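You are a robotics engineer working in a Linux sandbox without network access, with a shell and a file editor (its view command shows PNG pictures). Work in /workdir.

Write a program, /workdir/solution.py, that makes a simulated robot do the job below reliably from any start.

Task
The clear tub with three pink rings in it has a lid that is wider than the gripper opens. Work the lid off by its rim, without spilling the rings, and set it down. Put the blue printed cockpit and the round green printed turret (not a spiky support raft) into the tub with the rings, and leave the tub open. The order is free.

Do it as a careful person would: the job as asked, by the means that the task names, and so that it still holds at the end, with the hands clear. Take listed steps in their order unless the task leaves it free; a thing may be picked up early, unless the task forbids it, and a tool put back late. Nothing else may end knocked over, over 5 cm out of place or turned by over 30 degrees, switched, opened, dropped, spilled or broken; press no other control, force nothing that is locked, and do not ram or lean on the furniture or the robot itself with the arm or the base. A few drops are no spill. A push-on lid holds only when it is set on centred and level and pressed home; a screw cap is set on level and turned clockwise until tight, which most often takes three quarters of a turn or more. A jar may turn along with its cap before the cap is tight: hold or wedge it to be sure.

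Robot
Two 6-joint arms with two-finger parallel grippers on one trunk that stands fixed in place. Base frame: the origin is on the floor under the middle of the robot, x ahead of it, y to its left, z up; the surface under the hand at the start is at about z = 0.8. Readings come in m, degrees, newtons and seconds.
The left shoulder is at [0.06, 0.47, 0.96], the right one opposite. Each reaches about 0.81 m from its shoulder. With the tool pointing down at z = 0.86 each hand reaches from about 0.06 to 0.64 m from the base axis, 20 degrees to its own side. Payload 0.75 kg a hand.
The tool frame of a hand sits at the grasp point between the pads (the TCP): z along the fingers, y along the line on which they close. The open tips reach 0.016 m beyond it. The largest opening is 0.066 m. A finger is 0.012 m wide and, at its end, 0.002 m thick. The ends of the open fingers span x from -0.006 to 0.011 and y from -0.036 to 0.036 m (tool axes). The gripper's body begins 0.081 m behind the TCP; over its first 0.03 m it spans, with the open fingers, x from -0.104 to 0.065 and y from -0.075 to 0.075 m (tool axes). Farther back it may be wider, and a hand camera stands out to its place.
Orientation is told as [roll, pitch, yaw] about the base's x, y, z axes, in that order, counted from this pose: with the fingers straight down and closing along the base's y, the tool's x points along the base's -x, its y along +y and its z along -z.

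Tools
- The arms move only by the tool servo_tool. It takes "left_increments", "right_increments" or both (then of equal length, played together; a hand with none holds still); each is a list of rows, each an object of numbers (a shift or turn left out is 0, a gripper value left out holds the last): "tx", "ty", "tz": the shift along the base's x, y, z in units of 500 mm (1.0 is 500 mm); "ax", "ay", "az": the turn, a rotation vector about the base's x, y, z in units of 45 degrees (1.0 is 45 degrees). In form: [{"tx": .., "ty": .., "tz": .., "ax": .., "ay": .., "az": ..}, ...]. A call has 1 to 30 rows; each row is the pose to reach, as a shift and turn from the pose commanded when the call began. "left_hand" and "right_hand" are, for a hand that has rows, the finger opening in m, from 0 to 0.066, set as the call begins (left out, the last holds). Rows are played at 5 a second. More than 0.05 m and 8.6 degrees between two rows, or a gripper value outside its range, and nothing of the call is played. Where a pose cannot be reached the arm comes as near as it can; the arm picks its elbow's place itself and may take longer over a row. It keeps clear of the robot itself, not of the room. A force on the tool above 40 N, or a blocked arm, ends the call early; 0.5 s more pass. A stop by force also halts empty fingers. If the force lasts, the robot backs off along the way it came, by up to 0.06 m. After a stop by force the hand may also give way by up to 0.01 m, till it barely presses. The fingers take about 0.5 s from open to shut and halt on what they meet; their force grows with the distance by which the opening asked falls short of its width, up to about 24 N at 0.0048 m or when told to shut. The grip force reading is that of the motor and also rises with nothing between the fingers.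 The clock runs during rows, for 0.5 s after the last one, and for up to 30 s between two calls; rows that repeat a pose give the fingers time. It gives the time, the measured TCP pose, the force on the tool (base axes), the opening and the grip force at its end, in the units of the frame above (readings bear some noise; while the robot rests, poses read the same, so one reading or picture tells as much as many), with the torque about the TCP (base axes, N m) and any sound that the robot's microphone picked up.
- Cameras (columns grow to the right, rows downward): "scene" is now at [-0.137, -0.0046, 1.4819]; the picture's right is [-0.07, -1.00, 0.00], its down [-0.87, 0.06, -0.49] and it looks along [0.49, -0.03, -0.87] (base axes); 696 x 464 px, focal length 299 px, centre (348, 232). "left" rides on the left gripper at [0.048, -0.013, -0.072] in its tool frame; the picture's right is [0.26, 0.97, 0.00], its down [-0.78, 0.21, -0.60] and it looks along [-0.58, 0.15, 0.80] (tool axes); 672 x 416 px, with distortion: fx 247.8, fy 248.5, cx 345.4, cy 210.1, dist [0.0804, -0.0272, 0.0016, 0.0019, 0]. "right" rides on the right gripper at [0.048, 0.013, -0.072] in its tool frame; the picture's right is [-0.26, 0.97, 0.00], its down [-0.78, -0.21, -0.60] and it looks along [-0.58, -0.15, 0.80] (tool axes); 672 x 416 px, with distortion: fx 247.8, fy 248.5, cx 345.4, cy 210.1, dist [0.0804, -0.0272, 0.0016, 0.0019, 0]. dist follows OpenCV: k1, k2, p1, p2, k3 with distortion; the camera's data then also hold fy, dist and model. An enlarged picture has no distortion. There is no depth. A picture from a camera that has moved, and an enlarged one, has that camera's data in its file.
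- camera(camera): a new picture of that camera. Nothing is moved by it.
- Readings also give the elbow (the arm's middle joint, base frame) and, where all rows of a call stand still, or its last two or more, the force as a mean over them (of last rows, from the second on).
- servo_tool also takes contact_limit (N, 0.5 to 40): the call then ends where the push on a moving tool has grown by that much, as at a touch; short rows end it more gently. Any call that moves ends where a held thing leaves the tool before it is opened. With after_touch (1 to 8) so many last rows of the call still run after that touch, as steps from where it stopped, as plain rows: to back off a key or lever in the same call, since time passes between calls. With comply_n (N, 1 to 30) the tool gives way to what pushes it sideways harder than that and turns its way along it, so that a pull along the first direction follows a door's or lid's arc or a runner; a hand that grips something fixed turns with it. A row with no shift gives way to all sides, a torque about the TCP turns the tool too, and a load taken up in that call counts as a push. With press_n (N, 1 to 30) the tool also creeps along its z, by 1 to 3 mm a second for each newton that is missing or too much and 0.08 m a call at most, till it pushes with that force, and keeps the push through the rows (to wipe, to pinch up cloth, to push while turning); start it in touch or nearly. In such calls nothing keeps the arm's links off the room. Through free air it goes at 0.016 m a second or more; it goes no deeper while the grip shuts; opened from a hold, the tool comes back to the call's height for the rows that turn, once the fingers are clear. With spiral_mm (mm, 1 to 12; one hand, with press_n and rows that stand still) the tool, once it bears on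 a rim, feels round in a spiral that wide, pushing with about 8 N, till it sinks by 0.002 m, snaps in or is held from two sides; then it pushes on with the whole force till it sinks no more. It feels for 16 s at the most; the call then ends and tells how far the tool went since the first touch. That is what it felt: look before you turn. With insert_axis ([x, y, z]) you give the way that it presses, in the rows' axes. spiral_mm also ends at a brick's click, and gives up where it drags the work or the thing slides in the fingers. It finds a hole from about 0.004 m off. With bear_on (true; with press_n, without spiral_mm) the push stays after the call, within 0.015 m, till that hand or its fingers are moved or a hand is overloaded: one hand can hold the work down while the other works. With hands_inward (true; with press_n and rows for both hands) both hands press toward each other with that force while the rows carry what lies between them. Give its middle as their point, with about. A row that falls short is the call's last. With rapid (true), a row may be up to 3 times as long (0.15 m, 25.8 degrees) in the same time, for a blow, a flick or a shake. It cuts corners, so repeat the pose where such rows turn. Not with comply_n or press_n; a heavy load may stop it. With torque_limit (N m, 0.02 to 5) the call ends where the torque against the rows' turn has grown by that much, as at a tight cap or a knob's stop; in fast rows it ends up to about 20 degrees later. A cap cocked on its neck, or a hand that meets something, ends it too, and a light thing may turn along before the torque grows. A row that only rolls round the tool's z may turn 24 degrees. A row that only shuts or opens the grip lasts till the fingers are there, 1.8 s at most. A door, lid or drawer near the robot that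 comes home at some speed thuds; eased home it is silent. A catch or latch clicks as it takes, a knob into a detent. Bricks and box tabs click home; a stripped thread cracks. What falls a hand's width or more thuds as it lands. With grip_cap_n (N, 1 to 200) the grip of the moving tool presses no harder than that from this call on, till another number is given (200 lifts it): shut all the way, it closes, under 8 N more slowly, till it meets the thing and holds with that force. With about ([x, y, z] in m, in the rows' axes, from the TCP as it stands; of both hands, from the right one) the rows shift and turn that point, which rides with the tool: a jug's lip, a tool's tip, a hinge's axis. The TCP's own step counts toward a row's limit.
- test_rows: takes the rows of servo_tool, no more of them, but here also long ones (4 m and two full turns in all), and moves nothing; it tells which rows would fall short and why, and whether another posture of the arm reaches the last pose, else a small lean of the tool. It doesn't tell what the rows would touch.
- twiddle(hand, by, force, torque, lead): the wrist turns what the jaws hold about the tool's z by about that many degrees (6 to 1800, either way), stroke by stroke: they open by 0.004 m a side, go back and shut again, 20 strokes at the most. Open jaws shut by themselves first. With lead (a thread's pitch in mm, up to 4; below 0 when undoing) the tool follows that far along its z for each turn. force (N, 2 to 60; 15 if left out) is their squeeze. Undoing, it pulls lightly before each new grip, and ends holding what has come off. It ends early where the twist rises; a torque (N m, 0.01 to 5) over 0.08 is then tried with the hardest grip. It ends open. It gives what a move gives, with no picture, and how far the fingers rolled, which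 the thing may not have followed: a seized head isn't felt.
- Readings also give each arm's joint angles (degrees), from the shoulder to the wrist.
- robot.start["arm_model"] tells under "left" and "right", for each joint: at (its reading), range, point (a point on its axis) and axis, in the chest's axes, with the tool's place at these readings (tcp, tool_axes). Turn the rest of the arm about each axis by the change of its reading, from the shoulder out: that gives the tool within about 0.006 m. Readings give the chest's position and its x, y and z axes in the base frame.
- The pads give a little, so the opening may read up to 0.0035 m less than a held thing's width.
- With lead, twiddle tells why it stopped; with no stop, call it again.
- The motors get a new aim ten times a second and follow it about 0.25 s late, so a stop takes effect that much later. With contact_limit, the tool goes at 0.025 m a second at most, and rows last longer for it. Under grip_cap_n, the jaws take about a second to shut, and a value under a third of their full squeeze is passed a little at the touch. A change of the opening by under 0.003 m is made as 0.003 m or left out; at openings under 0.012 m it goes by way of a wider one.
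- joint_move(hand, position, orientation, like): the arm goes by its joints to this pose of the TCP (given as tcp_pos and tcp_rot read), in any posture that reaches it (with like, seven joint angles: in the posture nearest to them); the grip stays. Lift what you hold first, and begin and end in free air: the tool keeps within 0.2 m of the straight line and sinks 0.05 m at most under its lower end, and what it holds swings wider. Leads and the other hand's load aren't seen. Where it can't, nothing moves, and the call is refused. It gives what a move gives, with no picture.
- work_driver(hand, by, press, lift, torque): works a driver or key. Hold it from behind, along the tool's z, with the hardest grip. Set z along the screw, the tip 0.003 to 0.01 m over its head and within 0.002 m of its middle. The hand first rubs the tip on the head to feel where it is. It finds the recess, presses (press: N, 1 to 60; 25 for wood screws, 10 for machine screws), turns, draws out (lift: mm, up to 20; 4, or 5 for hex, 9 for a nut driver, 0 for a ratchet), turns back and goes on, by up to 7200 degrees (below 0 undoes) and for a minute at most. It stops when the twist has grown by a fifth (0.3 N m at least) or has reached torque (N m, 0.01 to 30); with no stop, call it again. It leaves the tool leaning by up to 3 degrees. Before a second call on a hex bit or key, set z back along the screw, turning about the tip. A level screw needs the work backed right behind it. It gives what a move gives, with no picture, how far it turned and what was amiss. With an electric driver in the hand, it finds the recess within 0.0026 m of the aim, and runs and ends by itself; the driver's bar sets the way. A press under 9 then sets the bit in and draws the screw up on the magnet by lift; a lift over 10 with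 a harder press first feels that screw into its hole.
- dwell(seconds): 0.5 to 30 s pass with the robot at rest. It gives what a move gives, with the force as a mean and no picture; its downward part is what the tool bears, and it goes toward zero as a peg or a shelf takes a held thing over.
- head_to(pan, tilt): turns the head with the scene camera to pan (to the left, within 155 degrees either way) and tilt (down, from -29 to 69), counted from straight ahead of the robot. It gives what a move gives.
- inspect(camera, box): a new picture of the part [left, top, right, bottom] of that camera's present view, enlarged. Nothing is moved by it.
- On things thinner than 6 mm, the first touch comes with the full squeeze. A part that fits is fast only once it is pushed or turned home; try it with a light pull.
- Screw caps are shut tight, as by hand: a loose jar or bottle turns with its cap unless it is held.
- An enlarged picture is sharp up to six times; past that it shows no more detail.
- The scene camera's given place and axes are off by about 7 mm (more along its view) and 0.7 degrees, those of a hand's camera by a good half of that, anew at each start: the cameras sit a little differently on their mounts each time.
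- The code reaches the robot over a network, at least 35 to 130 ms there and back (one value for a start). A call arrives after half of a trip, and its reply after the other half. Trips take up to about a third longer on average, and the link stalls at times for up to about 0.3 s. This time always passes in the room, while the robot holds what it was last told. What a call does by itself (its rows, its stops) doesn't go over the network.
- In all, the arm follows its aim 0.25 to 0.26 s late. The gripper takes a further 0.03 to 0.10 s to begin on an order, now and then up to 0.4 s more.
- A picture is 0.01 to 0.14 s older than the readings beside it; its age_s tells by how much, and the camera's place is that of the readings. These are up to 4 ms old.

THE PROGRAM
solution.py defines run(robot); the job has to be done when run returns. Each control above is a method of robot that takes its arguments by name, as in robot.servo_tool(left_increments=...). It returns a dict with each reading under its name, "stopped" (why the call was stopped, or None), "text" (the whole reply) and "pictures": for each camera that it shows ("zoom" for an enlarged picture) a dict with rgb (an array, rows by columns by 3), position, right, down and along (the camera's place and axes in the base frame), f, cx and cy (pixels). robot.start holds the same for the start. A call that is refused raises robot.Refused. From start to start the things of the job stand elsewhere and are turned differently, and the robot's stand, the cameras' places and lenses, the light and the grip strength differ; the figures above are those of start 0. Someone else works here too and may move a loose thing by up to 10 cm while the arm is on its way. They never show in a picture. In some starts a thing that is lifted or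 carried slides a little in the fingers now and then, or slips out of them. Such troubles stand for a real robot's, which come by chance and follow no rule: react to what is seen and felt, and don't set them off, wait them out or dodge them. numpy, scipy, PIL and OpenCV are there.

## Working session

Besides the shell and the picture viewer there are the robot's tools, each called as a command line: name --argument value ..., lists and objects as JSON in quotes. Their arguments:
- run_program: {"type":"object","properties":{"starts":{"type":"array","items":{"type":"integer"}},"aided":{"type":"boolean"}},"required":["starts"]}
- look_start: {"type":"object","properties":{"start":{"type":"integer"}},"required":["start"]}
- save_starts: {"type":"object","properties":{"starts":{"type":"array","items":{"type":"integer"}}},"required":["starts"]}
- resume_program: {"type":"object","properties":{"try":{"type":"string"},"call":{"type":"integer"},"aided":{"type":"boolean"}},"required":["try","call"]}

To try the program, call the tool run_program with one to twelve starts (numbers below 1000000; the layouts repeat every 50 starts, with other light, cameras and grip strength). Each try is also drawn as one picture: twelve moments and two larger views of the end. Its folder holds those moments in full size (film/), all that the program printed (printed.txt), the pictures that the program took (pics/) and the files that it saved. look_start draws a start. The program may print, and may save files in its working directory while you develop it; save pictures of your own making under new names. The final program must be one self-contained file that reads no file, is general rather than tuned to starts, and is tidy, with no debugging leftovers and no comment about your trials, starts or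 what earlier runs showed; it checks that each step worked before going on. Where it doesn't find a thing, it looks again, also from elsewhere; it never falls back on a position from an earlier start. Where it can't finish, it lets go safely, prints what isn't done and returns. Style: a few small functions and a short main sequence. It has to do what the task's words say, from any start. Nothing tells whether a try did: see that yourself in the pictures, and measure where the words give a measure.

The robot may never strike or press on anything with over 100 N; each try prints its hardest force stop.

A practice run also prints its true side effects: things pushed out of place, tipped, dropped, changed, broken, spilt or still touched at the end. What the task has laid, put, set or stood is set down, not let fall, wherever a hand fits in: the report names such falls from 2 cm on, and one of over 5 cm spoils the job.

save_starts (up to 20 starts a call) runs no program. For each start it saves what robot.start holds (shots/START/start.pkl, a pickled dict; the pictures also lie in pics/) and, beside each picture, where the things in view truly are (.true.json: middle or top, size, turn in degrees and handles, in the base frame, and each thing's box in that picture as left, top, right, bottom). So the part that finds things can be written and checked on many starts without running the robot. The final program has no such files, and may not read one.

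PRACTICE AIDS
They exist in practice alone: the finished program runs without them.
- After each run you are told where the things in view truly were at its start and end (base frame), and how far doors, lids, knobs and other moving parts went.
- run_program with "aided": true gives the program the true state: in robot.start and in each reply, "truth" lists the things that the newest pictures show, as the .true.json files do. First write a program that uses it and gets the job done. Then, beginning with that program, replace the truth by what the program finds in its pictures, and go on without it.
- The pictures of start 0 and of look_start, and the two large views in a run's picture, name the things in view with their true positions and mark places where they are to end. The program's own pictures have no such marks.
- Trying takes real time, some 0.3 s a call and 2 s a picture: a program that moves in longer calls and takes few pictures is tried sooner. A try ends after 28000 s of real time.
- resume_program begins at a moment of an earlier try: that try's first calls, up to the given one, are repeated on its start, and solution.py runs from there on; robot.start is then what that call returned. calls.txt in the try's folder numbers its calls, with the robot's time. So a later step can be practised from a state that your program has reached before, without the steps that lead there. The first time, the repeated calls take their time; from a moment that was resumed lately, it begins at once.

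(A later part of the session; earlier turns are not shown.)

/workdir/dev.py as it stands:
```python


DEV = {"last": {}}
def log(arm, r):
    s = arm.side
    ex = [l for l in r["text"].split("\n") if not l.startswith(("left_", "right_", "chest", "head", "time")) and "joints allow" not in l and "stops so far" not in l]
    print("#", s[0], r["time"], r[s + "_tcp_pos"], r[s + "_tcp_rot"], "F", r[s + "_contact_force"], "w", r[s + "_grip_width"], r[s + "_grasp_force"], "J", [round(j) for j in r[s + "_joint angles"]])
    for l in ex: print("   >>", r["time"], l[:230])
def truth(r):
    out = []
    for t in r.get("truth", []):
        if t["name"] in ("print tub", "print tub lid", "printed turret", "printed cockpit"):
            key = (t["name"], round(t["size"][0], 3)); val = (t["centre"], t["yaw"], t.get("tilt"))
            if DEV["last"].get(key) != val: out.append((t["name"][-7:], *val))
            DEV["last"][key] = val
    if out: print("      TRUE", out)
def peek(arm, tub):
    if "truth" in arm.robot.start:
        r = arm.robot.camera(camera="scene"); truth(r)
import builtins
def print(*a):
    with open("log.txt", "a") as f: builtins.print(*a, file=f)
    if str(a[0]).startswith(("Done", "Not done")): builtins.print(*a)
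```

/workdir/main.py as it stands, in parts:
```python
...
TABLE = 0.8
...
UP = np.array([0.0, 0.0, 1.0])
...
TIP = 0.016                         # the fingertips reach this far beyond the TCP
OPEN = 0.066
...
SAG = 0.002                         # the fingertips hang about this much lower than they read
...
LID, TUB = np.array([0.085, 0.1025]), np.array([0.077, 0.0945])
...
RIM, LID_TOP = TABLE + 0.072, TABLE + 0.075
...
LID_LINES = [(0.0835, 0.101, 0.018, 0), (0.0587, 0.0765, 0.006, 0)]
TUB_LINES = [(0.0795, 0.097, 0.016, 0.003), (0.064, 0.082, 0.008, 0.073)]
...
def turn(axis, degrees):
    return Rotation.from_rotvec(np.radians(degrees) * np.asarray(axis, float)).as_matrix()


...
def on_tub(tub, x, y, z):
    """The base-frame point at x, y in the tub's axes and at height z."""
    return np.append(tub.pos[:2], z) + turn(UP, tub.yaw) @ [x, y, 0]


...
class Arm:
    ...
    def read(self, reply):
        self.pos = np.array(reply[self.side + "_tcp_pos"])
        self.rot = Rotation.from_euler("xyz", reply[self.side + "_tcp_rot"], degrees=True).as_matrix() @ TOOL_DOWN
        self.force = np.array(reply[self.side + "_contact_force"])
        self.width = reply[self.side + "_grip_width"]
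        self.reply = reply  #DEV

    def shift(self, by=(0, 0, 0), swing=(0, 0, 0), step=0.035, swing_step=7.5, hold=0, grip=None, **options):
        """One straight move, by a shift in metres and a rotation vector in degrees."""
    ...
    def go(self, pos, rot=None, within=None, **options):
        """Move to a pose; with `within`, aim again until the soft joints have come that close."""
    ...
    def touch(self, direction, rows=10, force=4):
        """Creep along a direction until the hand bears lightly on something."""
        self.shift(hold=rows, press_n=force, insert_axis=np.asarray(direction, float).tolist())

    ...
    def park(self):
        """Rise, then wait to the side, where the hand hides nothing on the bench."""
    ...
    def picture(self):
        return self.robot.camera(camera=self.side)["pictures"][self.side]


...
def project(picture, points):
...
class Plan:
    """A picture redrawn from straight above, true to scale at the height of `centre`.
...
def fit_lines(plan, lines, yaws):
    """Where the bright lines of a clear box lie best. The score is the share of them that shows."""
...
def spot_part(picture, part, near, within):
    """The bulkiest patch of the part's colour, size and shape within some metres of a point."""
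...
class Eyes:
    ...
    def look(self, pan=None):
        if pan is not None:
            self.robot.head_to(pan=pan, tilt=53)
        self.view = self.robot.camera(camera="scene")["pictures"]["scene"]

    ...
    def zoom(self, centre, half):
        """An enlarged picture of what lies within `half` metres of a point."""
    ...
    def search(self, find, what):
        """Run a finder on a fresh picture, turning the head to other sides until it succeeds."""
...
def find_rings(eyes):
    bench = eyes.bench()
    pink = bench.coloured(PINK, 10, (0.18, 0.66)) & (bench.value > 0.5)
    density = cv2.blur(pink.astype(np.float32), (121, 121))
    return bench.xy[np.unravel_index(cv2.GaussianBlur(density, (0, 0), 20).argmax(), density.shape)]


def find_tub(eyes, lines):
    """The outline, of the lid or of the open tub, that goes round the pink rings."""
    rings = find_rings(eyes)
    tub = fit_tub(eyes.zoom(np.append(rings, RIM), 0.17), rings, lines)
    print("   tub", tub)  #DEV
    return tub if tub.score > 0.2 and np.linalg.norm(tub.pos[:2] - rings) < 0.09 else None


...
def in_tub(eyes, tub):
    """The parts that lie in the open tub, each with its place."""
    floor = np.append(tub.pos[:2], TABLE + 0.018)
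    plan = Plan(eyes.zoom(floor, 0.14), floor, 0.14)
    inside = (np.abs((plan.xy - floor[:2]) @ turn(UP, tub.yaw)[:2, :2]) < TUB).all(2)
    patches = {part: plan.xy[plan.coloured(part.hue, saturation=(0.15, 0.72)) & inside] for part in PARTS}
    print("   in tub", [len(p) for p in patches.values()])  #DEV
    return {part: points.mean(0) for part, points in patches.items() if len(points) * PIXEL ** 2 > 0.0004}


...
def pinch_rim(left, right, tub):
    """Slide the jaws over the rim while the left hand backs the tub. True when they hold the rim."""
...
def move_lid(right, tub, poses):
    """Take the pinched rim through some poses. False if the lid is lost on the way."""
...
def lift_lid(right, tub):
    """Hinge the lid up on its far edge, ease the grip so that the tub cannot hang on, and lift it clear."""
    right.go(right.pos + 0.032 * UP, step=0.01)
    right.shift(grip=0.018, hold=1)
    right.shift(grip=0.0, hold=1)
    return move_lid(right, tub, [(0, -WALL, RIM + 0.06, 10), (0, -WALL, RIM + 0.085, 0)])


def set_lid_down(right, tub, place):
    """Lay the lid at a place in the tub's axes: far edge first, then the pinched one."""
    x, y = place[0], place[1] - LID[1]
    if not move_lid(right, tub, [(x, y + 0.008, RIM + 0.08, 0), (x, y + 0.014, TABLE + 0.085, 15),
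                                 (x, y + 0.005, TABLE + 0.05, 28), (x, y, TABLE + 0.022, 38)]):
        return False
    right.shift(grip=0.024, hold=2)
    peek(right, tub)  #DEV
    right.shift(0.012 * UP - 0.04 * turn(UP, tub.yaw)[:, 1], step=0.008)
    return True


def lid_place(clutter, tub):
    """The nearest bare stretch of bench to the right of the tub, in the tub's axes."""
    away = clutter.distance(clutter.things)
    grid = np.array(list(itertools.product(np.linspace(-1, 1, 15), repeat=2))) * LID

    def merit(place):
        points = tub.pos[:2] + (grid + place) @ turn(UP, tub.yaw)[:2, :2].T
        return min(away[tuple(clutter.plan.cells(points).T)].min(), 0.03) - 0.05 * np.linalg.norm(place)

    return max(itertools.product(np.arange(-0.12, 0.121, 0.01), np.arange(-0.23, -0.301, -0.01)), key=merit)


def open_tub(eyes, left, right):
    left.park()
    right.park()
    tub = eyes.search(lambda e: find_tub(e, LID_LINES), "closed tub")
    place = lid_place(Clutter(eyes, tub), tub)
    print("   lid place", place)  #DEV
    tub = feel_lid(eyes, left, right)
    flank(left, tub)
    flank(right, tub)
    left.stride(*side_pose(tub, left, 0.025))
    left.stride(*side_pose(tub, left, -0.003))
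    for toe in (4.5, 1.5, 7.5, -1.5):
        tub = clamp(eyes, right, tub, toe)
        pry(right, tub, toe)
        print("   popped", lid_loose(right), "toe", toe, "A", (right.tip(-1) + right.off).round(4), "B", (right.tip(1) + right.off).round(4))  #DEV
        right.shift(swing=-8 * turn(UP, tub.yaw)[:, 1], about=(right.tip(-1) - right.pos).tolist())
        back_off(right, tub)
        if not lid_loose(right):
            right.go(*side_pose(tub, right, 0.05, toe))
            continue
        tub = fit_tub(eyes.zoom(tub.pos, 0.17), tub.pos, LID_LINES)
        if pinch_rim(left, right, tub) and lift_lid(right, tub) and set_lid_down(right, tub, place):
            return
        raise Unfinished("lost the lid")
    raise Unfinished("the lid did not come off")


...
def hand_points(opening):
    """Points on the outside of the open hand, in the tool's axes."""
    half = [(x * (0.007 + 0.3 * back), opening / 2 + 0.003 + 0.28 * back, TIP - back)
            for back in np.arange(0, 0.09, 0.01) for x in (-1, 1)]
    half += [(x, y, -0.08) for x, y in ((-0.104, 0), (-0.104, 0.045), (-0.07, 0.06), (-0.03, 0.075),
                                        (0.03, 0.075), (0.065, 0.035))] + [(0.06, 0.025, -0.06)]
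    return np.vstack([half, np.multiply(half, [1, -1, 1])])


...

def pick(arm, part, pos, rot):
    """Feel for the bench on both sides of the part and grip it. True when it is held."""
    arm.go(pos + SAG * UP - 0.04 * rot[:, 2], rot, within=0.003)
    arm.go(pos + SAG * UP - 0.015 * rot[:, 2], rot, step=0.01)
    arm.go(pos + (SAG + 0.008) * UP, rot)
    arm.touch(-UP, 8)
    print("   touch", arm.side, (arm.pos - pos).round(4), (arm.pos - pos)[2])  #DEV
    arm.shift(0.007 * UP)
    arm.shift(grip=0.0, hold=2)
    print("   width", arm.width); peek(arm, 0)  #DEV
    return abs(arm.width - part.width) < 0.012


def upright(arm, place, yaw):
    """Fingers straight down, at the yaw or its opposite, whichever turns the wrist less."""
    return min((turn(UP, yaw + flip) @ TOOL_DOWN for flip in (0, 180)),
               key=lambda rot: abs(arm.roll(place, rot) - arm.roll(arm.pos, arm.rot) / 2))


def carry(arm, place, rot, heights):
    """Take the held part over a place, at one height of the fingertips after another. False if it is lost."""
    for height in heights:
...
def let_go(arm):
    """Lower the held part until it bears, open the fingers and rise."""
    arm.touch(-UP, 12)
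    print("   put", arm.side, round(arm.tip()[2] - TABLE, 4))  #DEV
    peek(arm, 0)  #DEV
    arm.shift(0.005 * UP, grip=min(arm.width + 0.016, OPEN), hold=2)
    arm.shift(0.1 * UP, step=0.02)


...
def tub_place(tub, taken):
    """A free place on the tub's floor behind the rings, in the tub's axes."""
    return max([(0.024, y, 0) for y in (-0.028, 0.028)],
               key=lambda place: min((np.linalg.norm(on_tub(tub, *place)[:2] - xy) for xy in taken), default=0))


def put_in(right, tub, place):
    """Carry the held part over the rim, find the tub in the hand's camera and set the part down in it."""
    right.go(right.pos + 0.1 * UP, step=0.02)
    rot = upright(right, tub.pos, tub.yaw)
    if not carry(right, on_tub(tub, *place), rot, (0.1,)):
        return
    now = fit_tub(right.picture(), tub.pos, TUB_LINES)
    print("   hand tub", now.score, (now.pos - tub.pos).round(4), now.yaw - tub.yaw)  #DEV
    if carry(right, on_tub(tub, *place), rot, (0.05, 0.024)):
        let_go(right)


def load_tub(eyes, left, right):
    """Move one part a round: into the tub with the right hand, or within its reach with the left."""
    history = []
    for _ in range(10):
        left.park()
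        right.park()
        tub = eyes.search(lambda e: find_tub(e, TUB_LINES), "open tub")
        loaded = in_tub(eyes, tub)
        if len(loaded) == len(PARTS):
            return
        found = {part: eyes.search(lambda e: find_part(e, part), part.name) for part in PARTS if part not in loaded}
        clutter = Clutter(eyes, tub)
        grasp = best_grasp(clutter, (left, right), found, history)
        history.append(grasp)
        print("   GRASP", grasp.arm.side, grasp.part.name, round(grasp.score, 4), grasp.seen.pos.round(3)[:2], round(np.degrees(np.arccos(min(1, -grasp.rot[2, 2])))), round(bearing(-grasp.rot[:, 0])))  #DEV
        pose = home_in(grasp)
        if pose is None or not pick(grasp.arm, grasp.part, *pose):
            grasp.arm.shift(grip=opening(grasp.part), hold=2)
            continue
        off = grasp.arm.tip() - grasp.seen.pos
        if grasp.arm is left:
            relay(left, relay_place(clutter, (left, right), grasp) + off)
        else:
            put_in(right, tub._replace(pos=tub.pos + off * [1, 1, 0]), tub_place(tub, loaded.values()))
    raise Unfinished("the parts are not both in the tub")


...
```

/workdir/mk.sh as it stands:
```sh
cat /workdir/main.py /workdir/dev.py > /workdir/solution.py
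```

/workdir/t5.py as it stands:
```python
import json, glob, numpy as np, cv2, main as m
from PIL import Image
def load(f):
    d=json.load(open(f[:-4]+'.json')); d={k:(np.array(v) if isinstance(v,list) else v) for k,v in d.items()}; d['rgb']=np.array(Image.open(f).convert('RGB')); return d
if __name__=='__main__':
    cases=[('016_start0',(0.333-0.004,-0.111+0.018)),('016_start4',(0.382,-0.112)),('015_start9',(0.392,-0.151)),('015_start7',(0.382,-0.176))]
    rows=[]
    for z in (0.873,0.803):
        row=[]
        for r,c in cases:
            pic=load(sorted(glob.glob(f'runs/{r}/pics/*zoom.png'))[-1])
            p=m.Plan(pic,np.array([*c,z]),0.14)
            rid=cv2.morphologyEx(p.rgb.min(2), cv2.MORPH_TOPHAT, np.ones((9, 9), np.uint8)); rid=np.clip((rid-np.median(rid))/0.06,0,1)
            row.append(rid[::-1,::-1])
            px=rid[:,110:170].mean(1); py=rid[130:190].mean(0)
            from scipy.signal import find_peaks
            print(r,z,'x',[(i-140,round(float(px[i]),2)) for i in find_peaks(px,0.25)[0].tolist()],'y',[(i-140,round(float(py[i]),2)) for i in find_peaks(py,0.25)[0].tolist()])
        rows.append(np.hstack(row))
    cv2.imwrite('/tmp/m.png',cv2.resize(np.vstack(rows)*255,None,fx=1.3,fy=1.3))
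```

View /tmp/m.png

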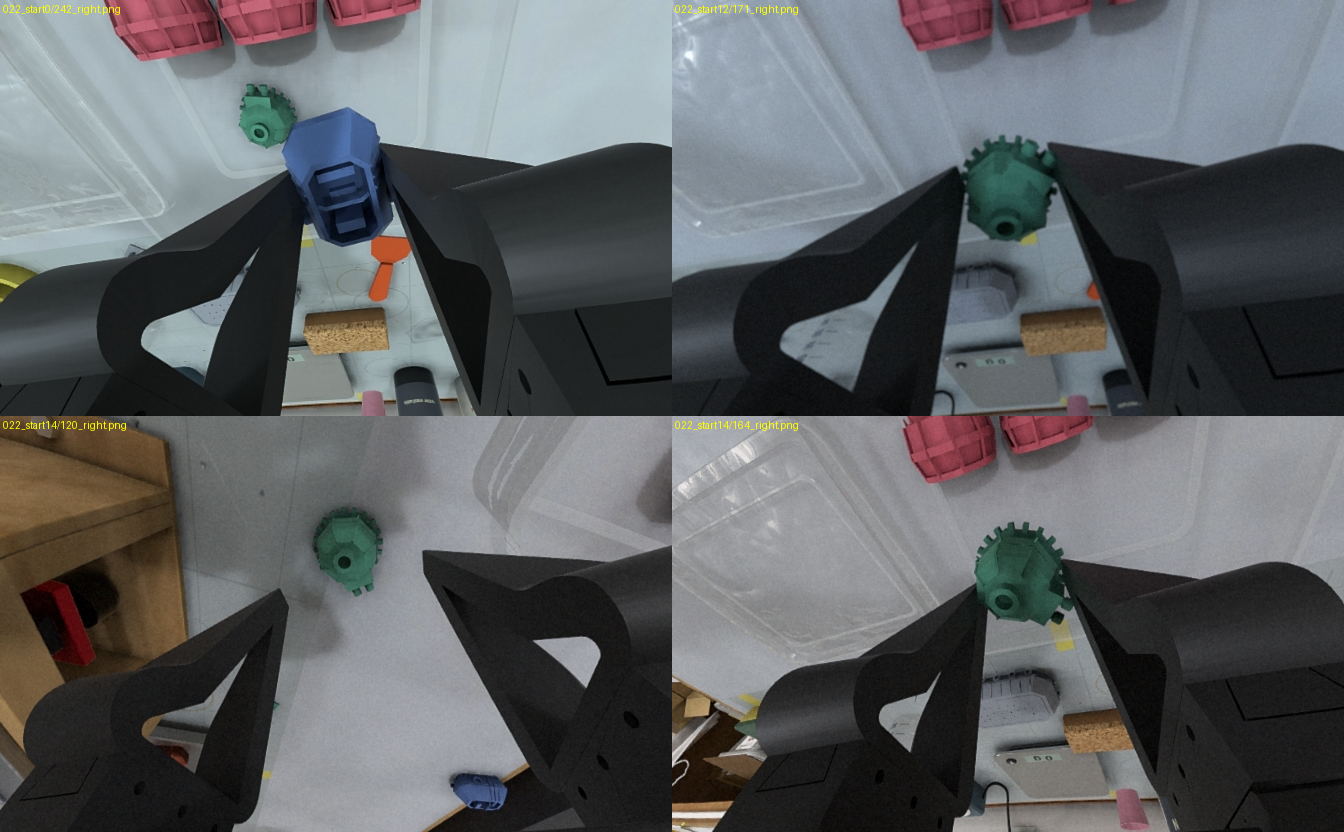

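```bash
cd /workdir && grep -A26 "GRASP" runs/022_start14/log.txt | sed -n 17,27p | cut -c1-170; grep -B5 "touch right" runs/022_start0/log.txt | head -6 | cut -c1-170
```

```text
# r 117.4 [0.4396, -0.0272, 0.8546] [-1.2, -3.3, 124.0] F [6.9, 7.7, -1.6] w 0.062 0.1 J [48, 54, 0, 42, 3, 82, -76]
# r 118.6 [0.4427, -0.0213, 0.8475] [-3.3, -3.8, 124.1] F [10.4, 8.3, 3.1] w 0.062 0.0 J [49, 54, 0, 44, 3, 78, -76]
# r 119.3 [0.4417, -0.0199, 0.8421] [-3.5, -3.8, 124.4] F [4.6, 5.0, 9.2] w 0.0616 0.1 J [49, 54, 0, 44, 3, 77, -76]
# r 121.7 [0.441, -0.0198, 0.8409] [-3.5, -3.8, 124.5] F [1.6, 1.5, 10.0] w 0.0616 0.0 J [49, 54, 0, 45, 3, 77, -76]
   touch right [0.001  0.0025 0.0235] 0.023495284582763842
# r 122.5 [0.4396, -0.021, 0.8404] [-3.0, -3.7, 124.5] F [-4.4, -6.3, 2.8] w 0.062 0.0 J [49, 54, 0, 45, 3, 77, -76]
# r 124.0 [0.4411, -0.02, 0.8488] [-3.8, -3.8, 124.4] F [7.3, 8.0, 3.0] w 0.0 21.3 J [49, 54, 0, 45, 3, 77, -76]
   >> 124.0 stopped in row 2 (right hand): the held thing left the tool; the commanded pose is now the measured one
   width 0.0
      TRUE [('int tub', [0.33, -0.161, 0.836], -93.0, 0), (' turret', [0.452, -0.021, 0.814], -128.0, 0)]
# r 125.8 [0.4406, -0.0202, 0.8499] [-3.7, -3.9, 124.4] F [-3.6, -3.5, -0.5] w 0.062 0.1 J [49, 54, 0, 45, 3, 77, -76]
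# r 155.2 [0.2805, 0.0502, 0.8648] [4.2, 0.2, -66.9] F [-10.4, -24.1, -0.7] w 0.0617 0.1 J [68, 47, 0, 54, -3, 76, 136]
# r 156.2 [0.2813, 0.0522, 0.8596] [4.3, 0.1, -66.8] F [-7.9, -20.8, -1.6] w 0.0617 0.1 J [68, 48, 0, 54, -3, 76, 136]
# r 157.4 [0.2813, 0.0531, 0.8405] [4.6, 0.6, -66.6] F [2.6, 6.2, 5.4] w 0.0617 0.0 J [68, 49, 0, 56, -3, 72, 136]
# r 158.4 [0.281, 0.0516, 0.8232] [3.5, -0.6, -67.1] F [-4.1, -10.4, 2.3] w 0.0617 0.1 J [68, 51, 0, 55, -3, 72, 136]
# r 160.8 [0.2813, 0.0527, 0.8219] [3.7, -0.4, -67.0] F [-4.7, -12.5, 7.1] w 0.0626 1.9 J [68, 51, 0, 55, -3, 72, 136]
   touch right [-0.0011  0.0001  0.0038] 0.0037765245097748368
```

```bash
cd /workdir && cat > t10.py <<'EOF'
import re, glob, numpy as np, cv2, main as m
from t5 import load
from scipy.spatial.transform import Rotation as R
def pose(line):
    g=re.match(r'# . (\S+) \[(.*?)\] \[(.*?)\] F \[(.*?)\] w (\S+)',line)
    return np.array(eval(g[2])), R.from_euler('xyz',eval(g[3]),degrees=True).as_matrix()@m.TOOL_DOWN, float(g[5])
ims=[]
for run in ('022_start14','022_start1'):
    L=open(f'runs/{run}/log.txt').read().split('\n')
    i=[k for k,l in enumerate(L) if 'CAL right' in l][0]
    pos,rot,w=pose([l for l in L[:i] if l.startswith('# r')][-1])
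    g=re.search(r'\[(.*)\] (\S+)',L[i]); off=np.array([float(v) for v in g[1].split()]); rot=m.turn(m.UP,float(g[2]))@rot
    pic=load(sorted(glob.glob(f'runs/{run}/pics/*zoom.png'))[3])
    Y,B=np.meshgrid(np.arange(-0.1,0.1,0.0003),np.arange(-0.01,0.13,0.0003))
    tip=pos+rot[:,2]*0.016+off
    P=tip+Y[...,None]*rot[:,1]-B[...,None]*rot[:,2]
    c,r=m.project(pic,P); im=cv2.remap(pic['rgb'],c.astype('f4'),r.astype('f4'),cv2.INTER_LINEAR)
    im=(255*(im/255.)**0.6).astype('u1')
    for y in np.arange(-0.08,0.081,0.02): cv2.line(im,(int((y+0.1)/0.0003),0),(int((y+0.1)/0.0003),999),(0,200,0),1)
    for b in np.arange(0,0.121,0.02): cv2.line(im,(0,int((b+0.01)/0.0003)),(999,int((b+0.01)/0.0003)),(0,200,0),1)
    for x,y,z in m.hand_points(w): cv2.circle(im,(int((y+0.1)/0.0003),int((0.016-z+0.01)/0.0003)),3,(255,0,0),-1)
    ims.append(im)
cv2.imwrite('/tmp/m.png',np.hstack(ims)[...,::-1])
EOF
python t10.py
```

```text
(no output)
```

View /tmp/m.png

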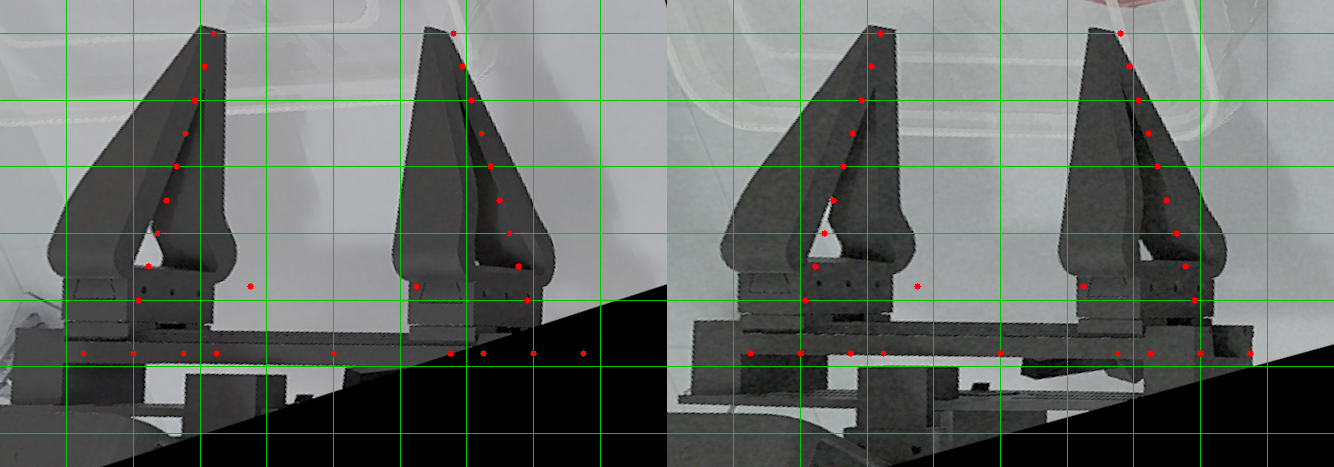

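```bash
cd /workdir && python - <<'EOF'
s=open('main.py').read()
def rep(a,b,n=1):
    global s
    assert s.count(a)==n,(a,s.count(a))
    s=s.replace(a,b)
rep('''    half = [(x * (0.007 + 0.3 * back), opening / 2 + 0.003 + 0.28 * back, TIP - back)
            for back in np.arange(0, 0.09, 0.01) for x in (-1, 1)]
''','''    half = [(x * (0.007 + 0.42 * min(back, 0.065)), opening / 2 + 0.003 + 0.39 * min(back, 0.065), TIP - back)
            for back in np.arange(0, 0.09, 0.01) for x in (-1, 0, 1)]
''')
rep('''@ turn(UP, tub.yaw)[:2, :2]) < TUB).all(2)

    def distance''','''@ turn(UP, tub.yaw)[:2, :2]) < TUB + 0.003).all(2)

    def distance''')
a=s.index('def set_lid_down'); b=s.index('def lid_place')
s=s[:a]+'''def set_lid_down(right, tub, place):
    """Lay the lid at a place in the tub's axes: its far edge first, then the near one on the lower finger."""
    x, y = place[0], place[1] - LID[1]
    if move_lid(right, tub, [(x, y + 0.008, RIM + 0.08, 0), (x, y + 0.012, TABLE + 0.08, 15),
                             (x, y + 0.008, TABLE + 0.055, 24)]):
        right.shift(grip=0.02, hold=1)
        move_lid(right, tub, [(x, y + 0.008, TABLE + 0.035, 32), (x, y + 0.008, TABLE + 0.02, 38)])
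    right.shift(0.012 * UP - 0.04 * turn(UP, tub.yaw)[:, 1], step=0.008, grip=0.026)
    peek(right, tub)  #DEV


'''+s[b:]
rep('''        if pinch_rim(left, right, tub) and lift_lid(right, tub) and set_lid_down(right, tub, place):
            return
''','''        if pinch_rim(left, right, tub) and lift_lid(right, tub):
            eyes.look()
            print("   rings", (find_rings(eyes) - tub.pos[:2]).round(3), find_tub(eyes, TUB_LINES))  #DEV
            set_lid_down(right, tub, place)
            right.park()
            eyes.look()
            near = on_tub(tub, *place, TABLE + 0.011)
            lid = fit_lines(Plan(eyes.zoom(near, 0.2), near, 0.22), LID_LINES, np.arange(-90, 90, 4))
            print("   LID", lid.score, (lid.pos - near).round(3), lid.yaw, find_tub(eyes, LID_LINES))  #DEV
            return
''')
a=s.index('def pick('); b=s.index('def upright')
s=s[:a]+'''def pick(arm, part, pos, rot):
    """Feel for the bench on both sides of the part, look once more, and grip. True when the part is held."""
    arm.go(pos + SAG * UP - 0.04 * rot[:, 2], rot, within=0.004)
    arm.go(pos + SAG * UP - 0.015 * rot[:, 2], rot, step=0.01)
    arm.go(pos + (SAG + 0.008) * UP, rot)
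    arm.touch(-UP, 10)
    print("   touch", arm.side, (arm.pos - pos).round(4), round((arm.pos - pos)[2], 4))  #DEV
    felt = arm.pos[2] - pos[2]
    seen = spot_part(arm.picture(), part, np.append(arm.tip()[:2], TABLE + felt + part.waist), 0.035)
    miss = np.zeros(3) if seen is None else (seen.pos - arm.tip()) * [1, 1, 0]
    print("   miss", None if seen is None else round(miss @ np.cross(rot[:, 1], UP), 4), round(miss @ rot[:, 1], 4))  #DEV
    if np.linalg.norm(miss) > 0.008:
        arm.go(arm.pos + miss + 0.012 * UP, rot, within=0.004)
        arm.touch(-UP, 10)
    arm.shift(0.007 * UP)
    arm.shift(grip=0.0, hold=2)
    print("   width", arm.width); peek(arm, 0)  #DEV
    return abs(arm.width - part.width) < 0.012


'''+s[b:]
a=s.index('def put_in('); b=s.index('def load_tub')
s=s[:a]+'''def put_in(eyes, right, tub, place, off):
    """Carry the held part over the rim, look where the tub stands by now, and set the part down in it."""
    right.go(right.pos + 0.1 * UP, step=0.02)
    if carry(right, on_tub(tub, *place) + off, upright(right, tub.pos, tub.yaw), (0.1,)):
        was = tub  #DEV
        tub = eyes.search(lambda e: find_tub(e, TUB_LINES), "open tub")
        print("   over tub", round(float(tub.score), 2), (tub.pos - was.pos).round(3)[:2], tub.yaw - was.yaw)  #DEV
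        if carry(right, on_tub(tub, *place) + off, upright(right, tub.pos, tub.yaw), (0.1, 0.05, 0.024)):
            let_go(right)


'''+s[b:]
rep('''put_in(right, tub._replace(pos=tub.pos + off * [1, 1, 0]), tub_place(tub, loaded.values()))''','''put_in(eyes, right, tub, tub_place(tub, loaded.values()), off)''')
rep('''min(arm.width + 0.016, OPEN)''','''min(arm.width + 0.014, OPEN)''')
rep('''for y in (-0.028, 0.028)''','''for y in (-0.027, 0.027)''')
open('main.py','w').write(s)
EOF
./mk.sh; python t9.py | sed 's/ jaw-\?[0-9] / /g'
cat > sum.sh <<'EOF'
python - "$@" <<'PY'
import re,sys
for d in sys.argv[1:]:
    out=[d[4:]]
    for l in open(f'/workdir/runs/{d}/log.txt').read().split('\n'):
        t=re.sub(r'\s+',' ',l.strip()); t=re.sub(r'array\(|np.float\d+\(|Seen\(pos=','',t); t=re.sub(r'(\d\.\d{3})\d+',r'\1',t)
        if t.startswith(('#','TRUE','A ','lid place','tips','now','part ','tub ','blob','clamped','in tub','CAL')) or not t or 'out of reach' in t: continue
        if t.startswith('hand sees'): t='sees '+(t[t.rindex('['):] if '[' in t else 'NONE'); t=re.sub(r' -?0\.\d* ?\]',']',t)
        if t.startswith('touch'): t='t='+t.split()[-1]
        if t.startswith('popped'): t=' '.join(t.split()[:4])
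        if t.startswith(('rings','LID')): t=re.sub(r'\[[^\[]*\]\), yaw.*score=','s=',t)
        if t.startswith('>>'): t=t[:110] if 'heard' not in t else t.split('heard:')[1]
        t=t.replace('GRASP','\n G').replace('right','r').replace('left','l').replace('green turret','tur').replace('blue cockpit','coc').replace('width ','w=')
        if t.startswith('Done'): t='DONE'
        out.append(t.replace('0.0','.0'))
    print(' '.join(out))
PY
EOF
```

```text
0/ cockpit [0.368 0.062] l 0.012 lean12 yaw-81 -> [0.281 0.09 ] r -0.001 lean8 yaw-65 |  turret [0.394 0.231] l 0.020 lean0 yaw-36 -> [0.281 0.09 ] r -0.001 lean8 yaw-66 1.8
2/ cockpit [0.394 0.05 ] l 0.020 lean0 yaw-60 -> [0.322 0.016] r 0.012 lean0 yaw-65 |  turret [0.435 0.209] l 0.020 lean0 yaw-35 -> [0.32  0.014] r 0.014 lean4 yaw17 1.8
4/ cockpit [0.341 0.03 ] r -0.001 lean0 yaw89 |  turret [0.485 0.261] l 0.011 lean8 yaw-86 -> [0.281 0.038] r 0.002 lean4 yaw-24 1.5
6/ cockpit [0.362 0.075] l 0.020 lean0 yaw-5 -> [0.354 0.001] r -0.001 lean8 yaw-65 |  turret [0.404 0.168] l 0.020 lean0 yaw-41 -> [0.354 0.001] r 0.004 lean4 yaw-32 1.8
7/ cockpit [0.272 0.135] l -0.005 lean0 yaw-30 -> [ 0.309 -0.026] r 0.012 lean0 yaw-65 |  turret [0.473 0.127] l 0.020 lean0 yaw-25 -> [ 0.309 -0.026] r 0.016 lean0 yaw1 1.8
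8/ cockpit [0.345 0.166] l 0.019 lean0 yaw-122 -> [ 0.304 -0.028] r 0.012 lean0 yaw115 |  turret [0.559 0.013] r -0.031 lean36 yaw44 1.2
9/ cockpit [0.437 0.025] l 0.015 lean4 yaw3 -> [ 0.293 -0.018] r -0.003 lean0 yaw115 |  turret [0.353 0.009] r 0.016 lean0 yaw-1 1.3
10 cockpit [0.329 0.075] r -0.007 lean16 yaw105 |  turret [ 0.551 -0.046] r -0.016 lean20 yaw41 0.7
11 cockpit [0.37  0.169] l 0.020 lean0 yaw-41 -> [ 0.281 -0.039] r 0.019 lean0 yaw-65 |  turret [ 0.415 -0.041] r 0.020 lean0 yaw80 1.4
13 cockpit [0.557 0.07 ] l -0.013 lean20 yaw-103 jaw18 -> [0.329 0.016] r -0.012 lean4 yaw115 |  turret [0.619 0.045] l -0.021 lean40 yaw-37 -> [0.329 0.016] r -0.001 lean4 yaw1 2.1
14 cockpit [0.214 0.19 ] l 0.001 lean16 yaw-1 -> [0.281 0.012] r 0.018 lean0 yaw-65 |  turret [ 0.435 -0.034] r 0.001 lean0 yaw79 1.2
17 cockpit [0.355 0.175] l 0.020 lean0 yaw-83 -> [0.3   0.018] r 0.012 lean0 yaw-65 |  turret [ 0.392 -0.003] r 0.006 lean4 yaw-80 1.2
```

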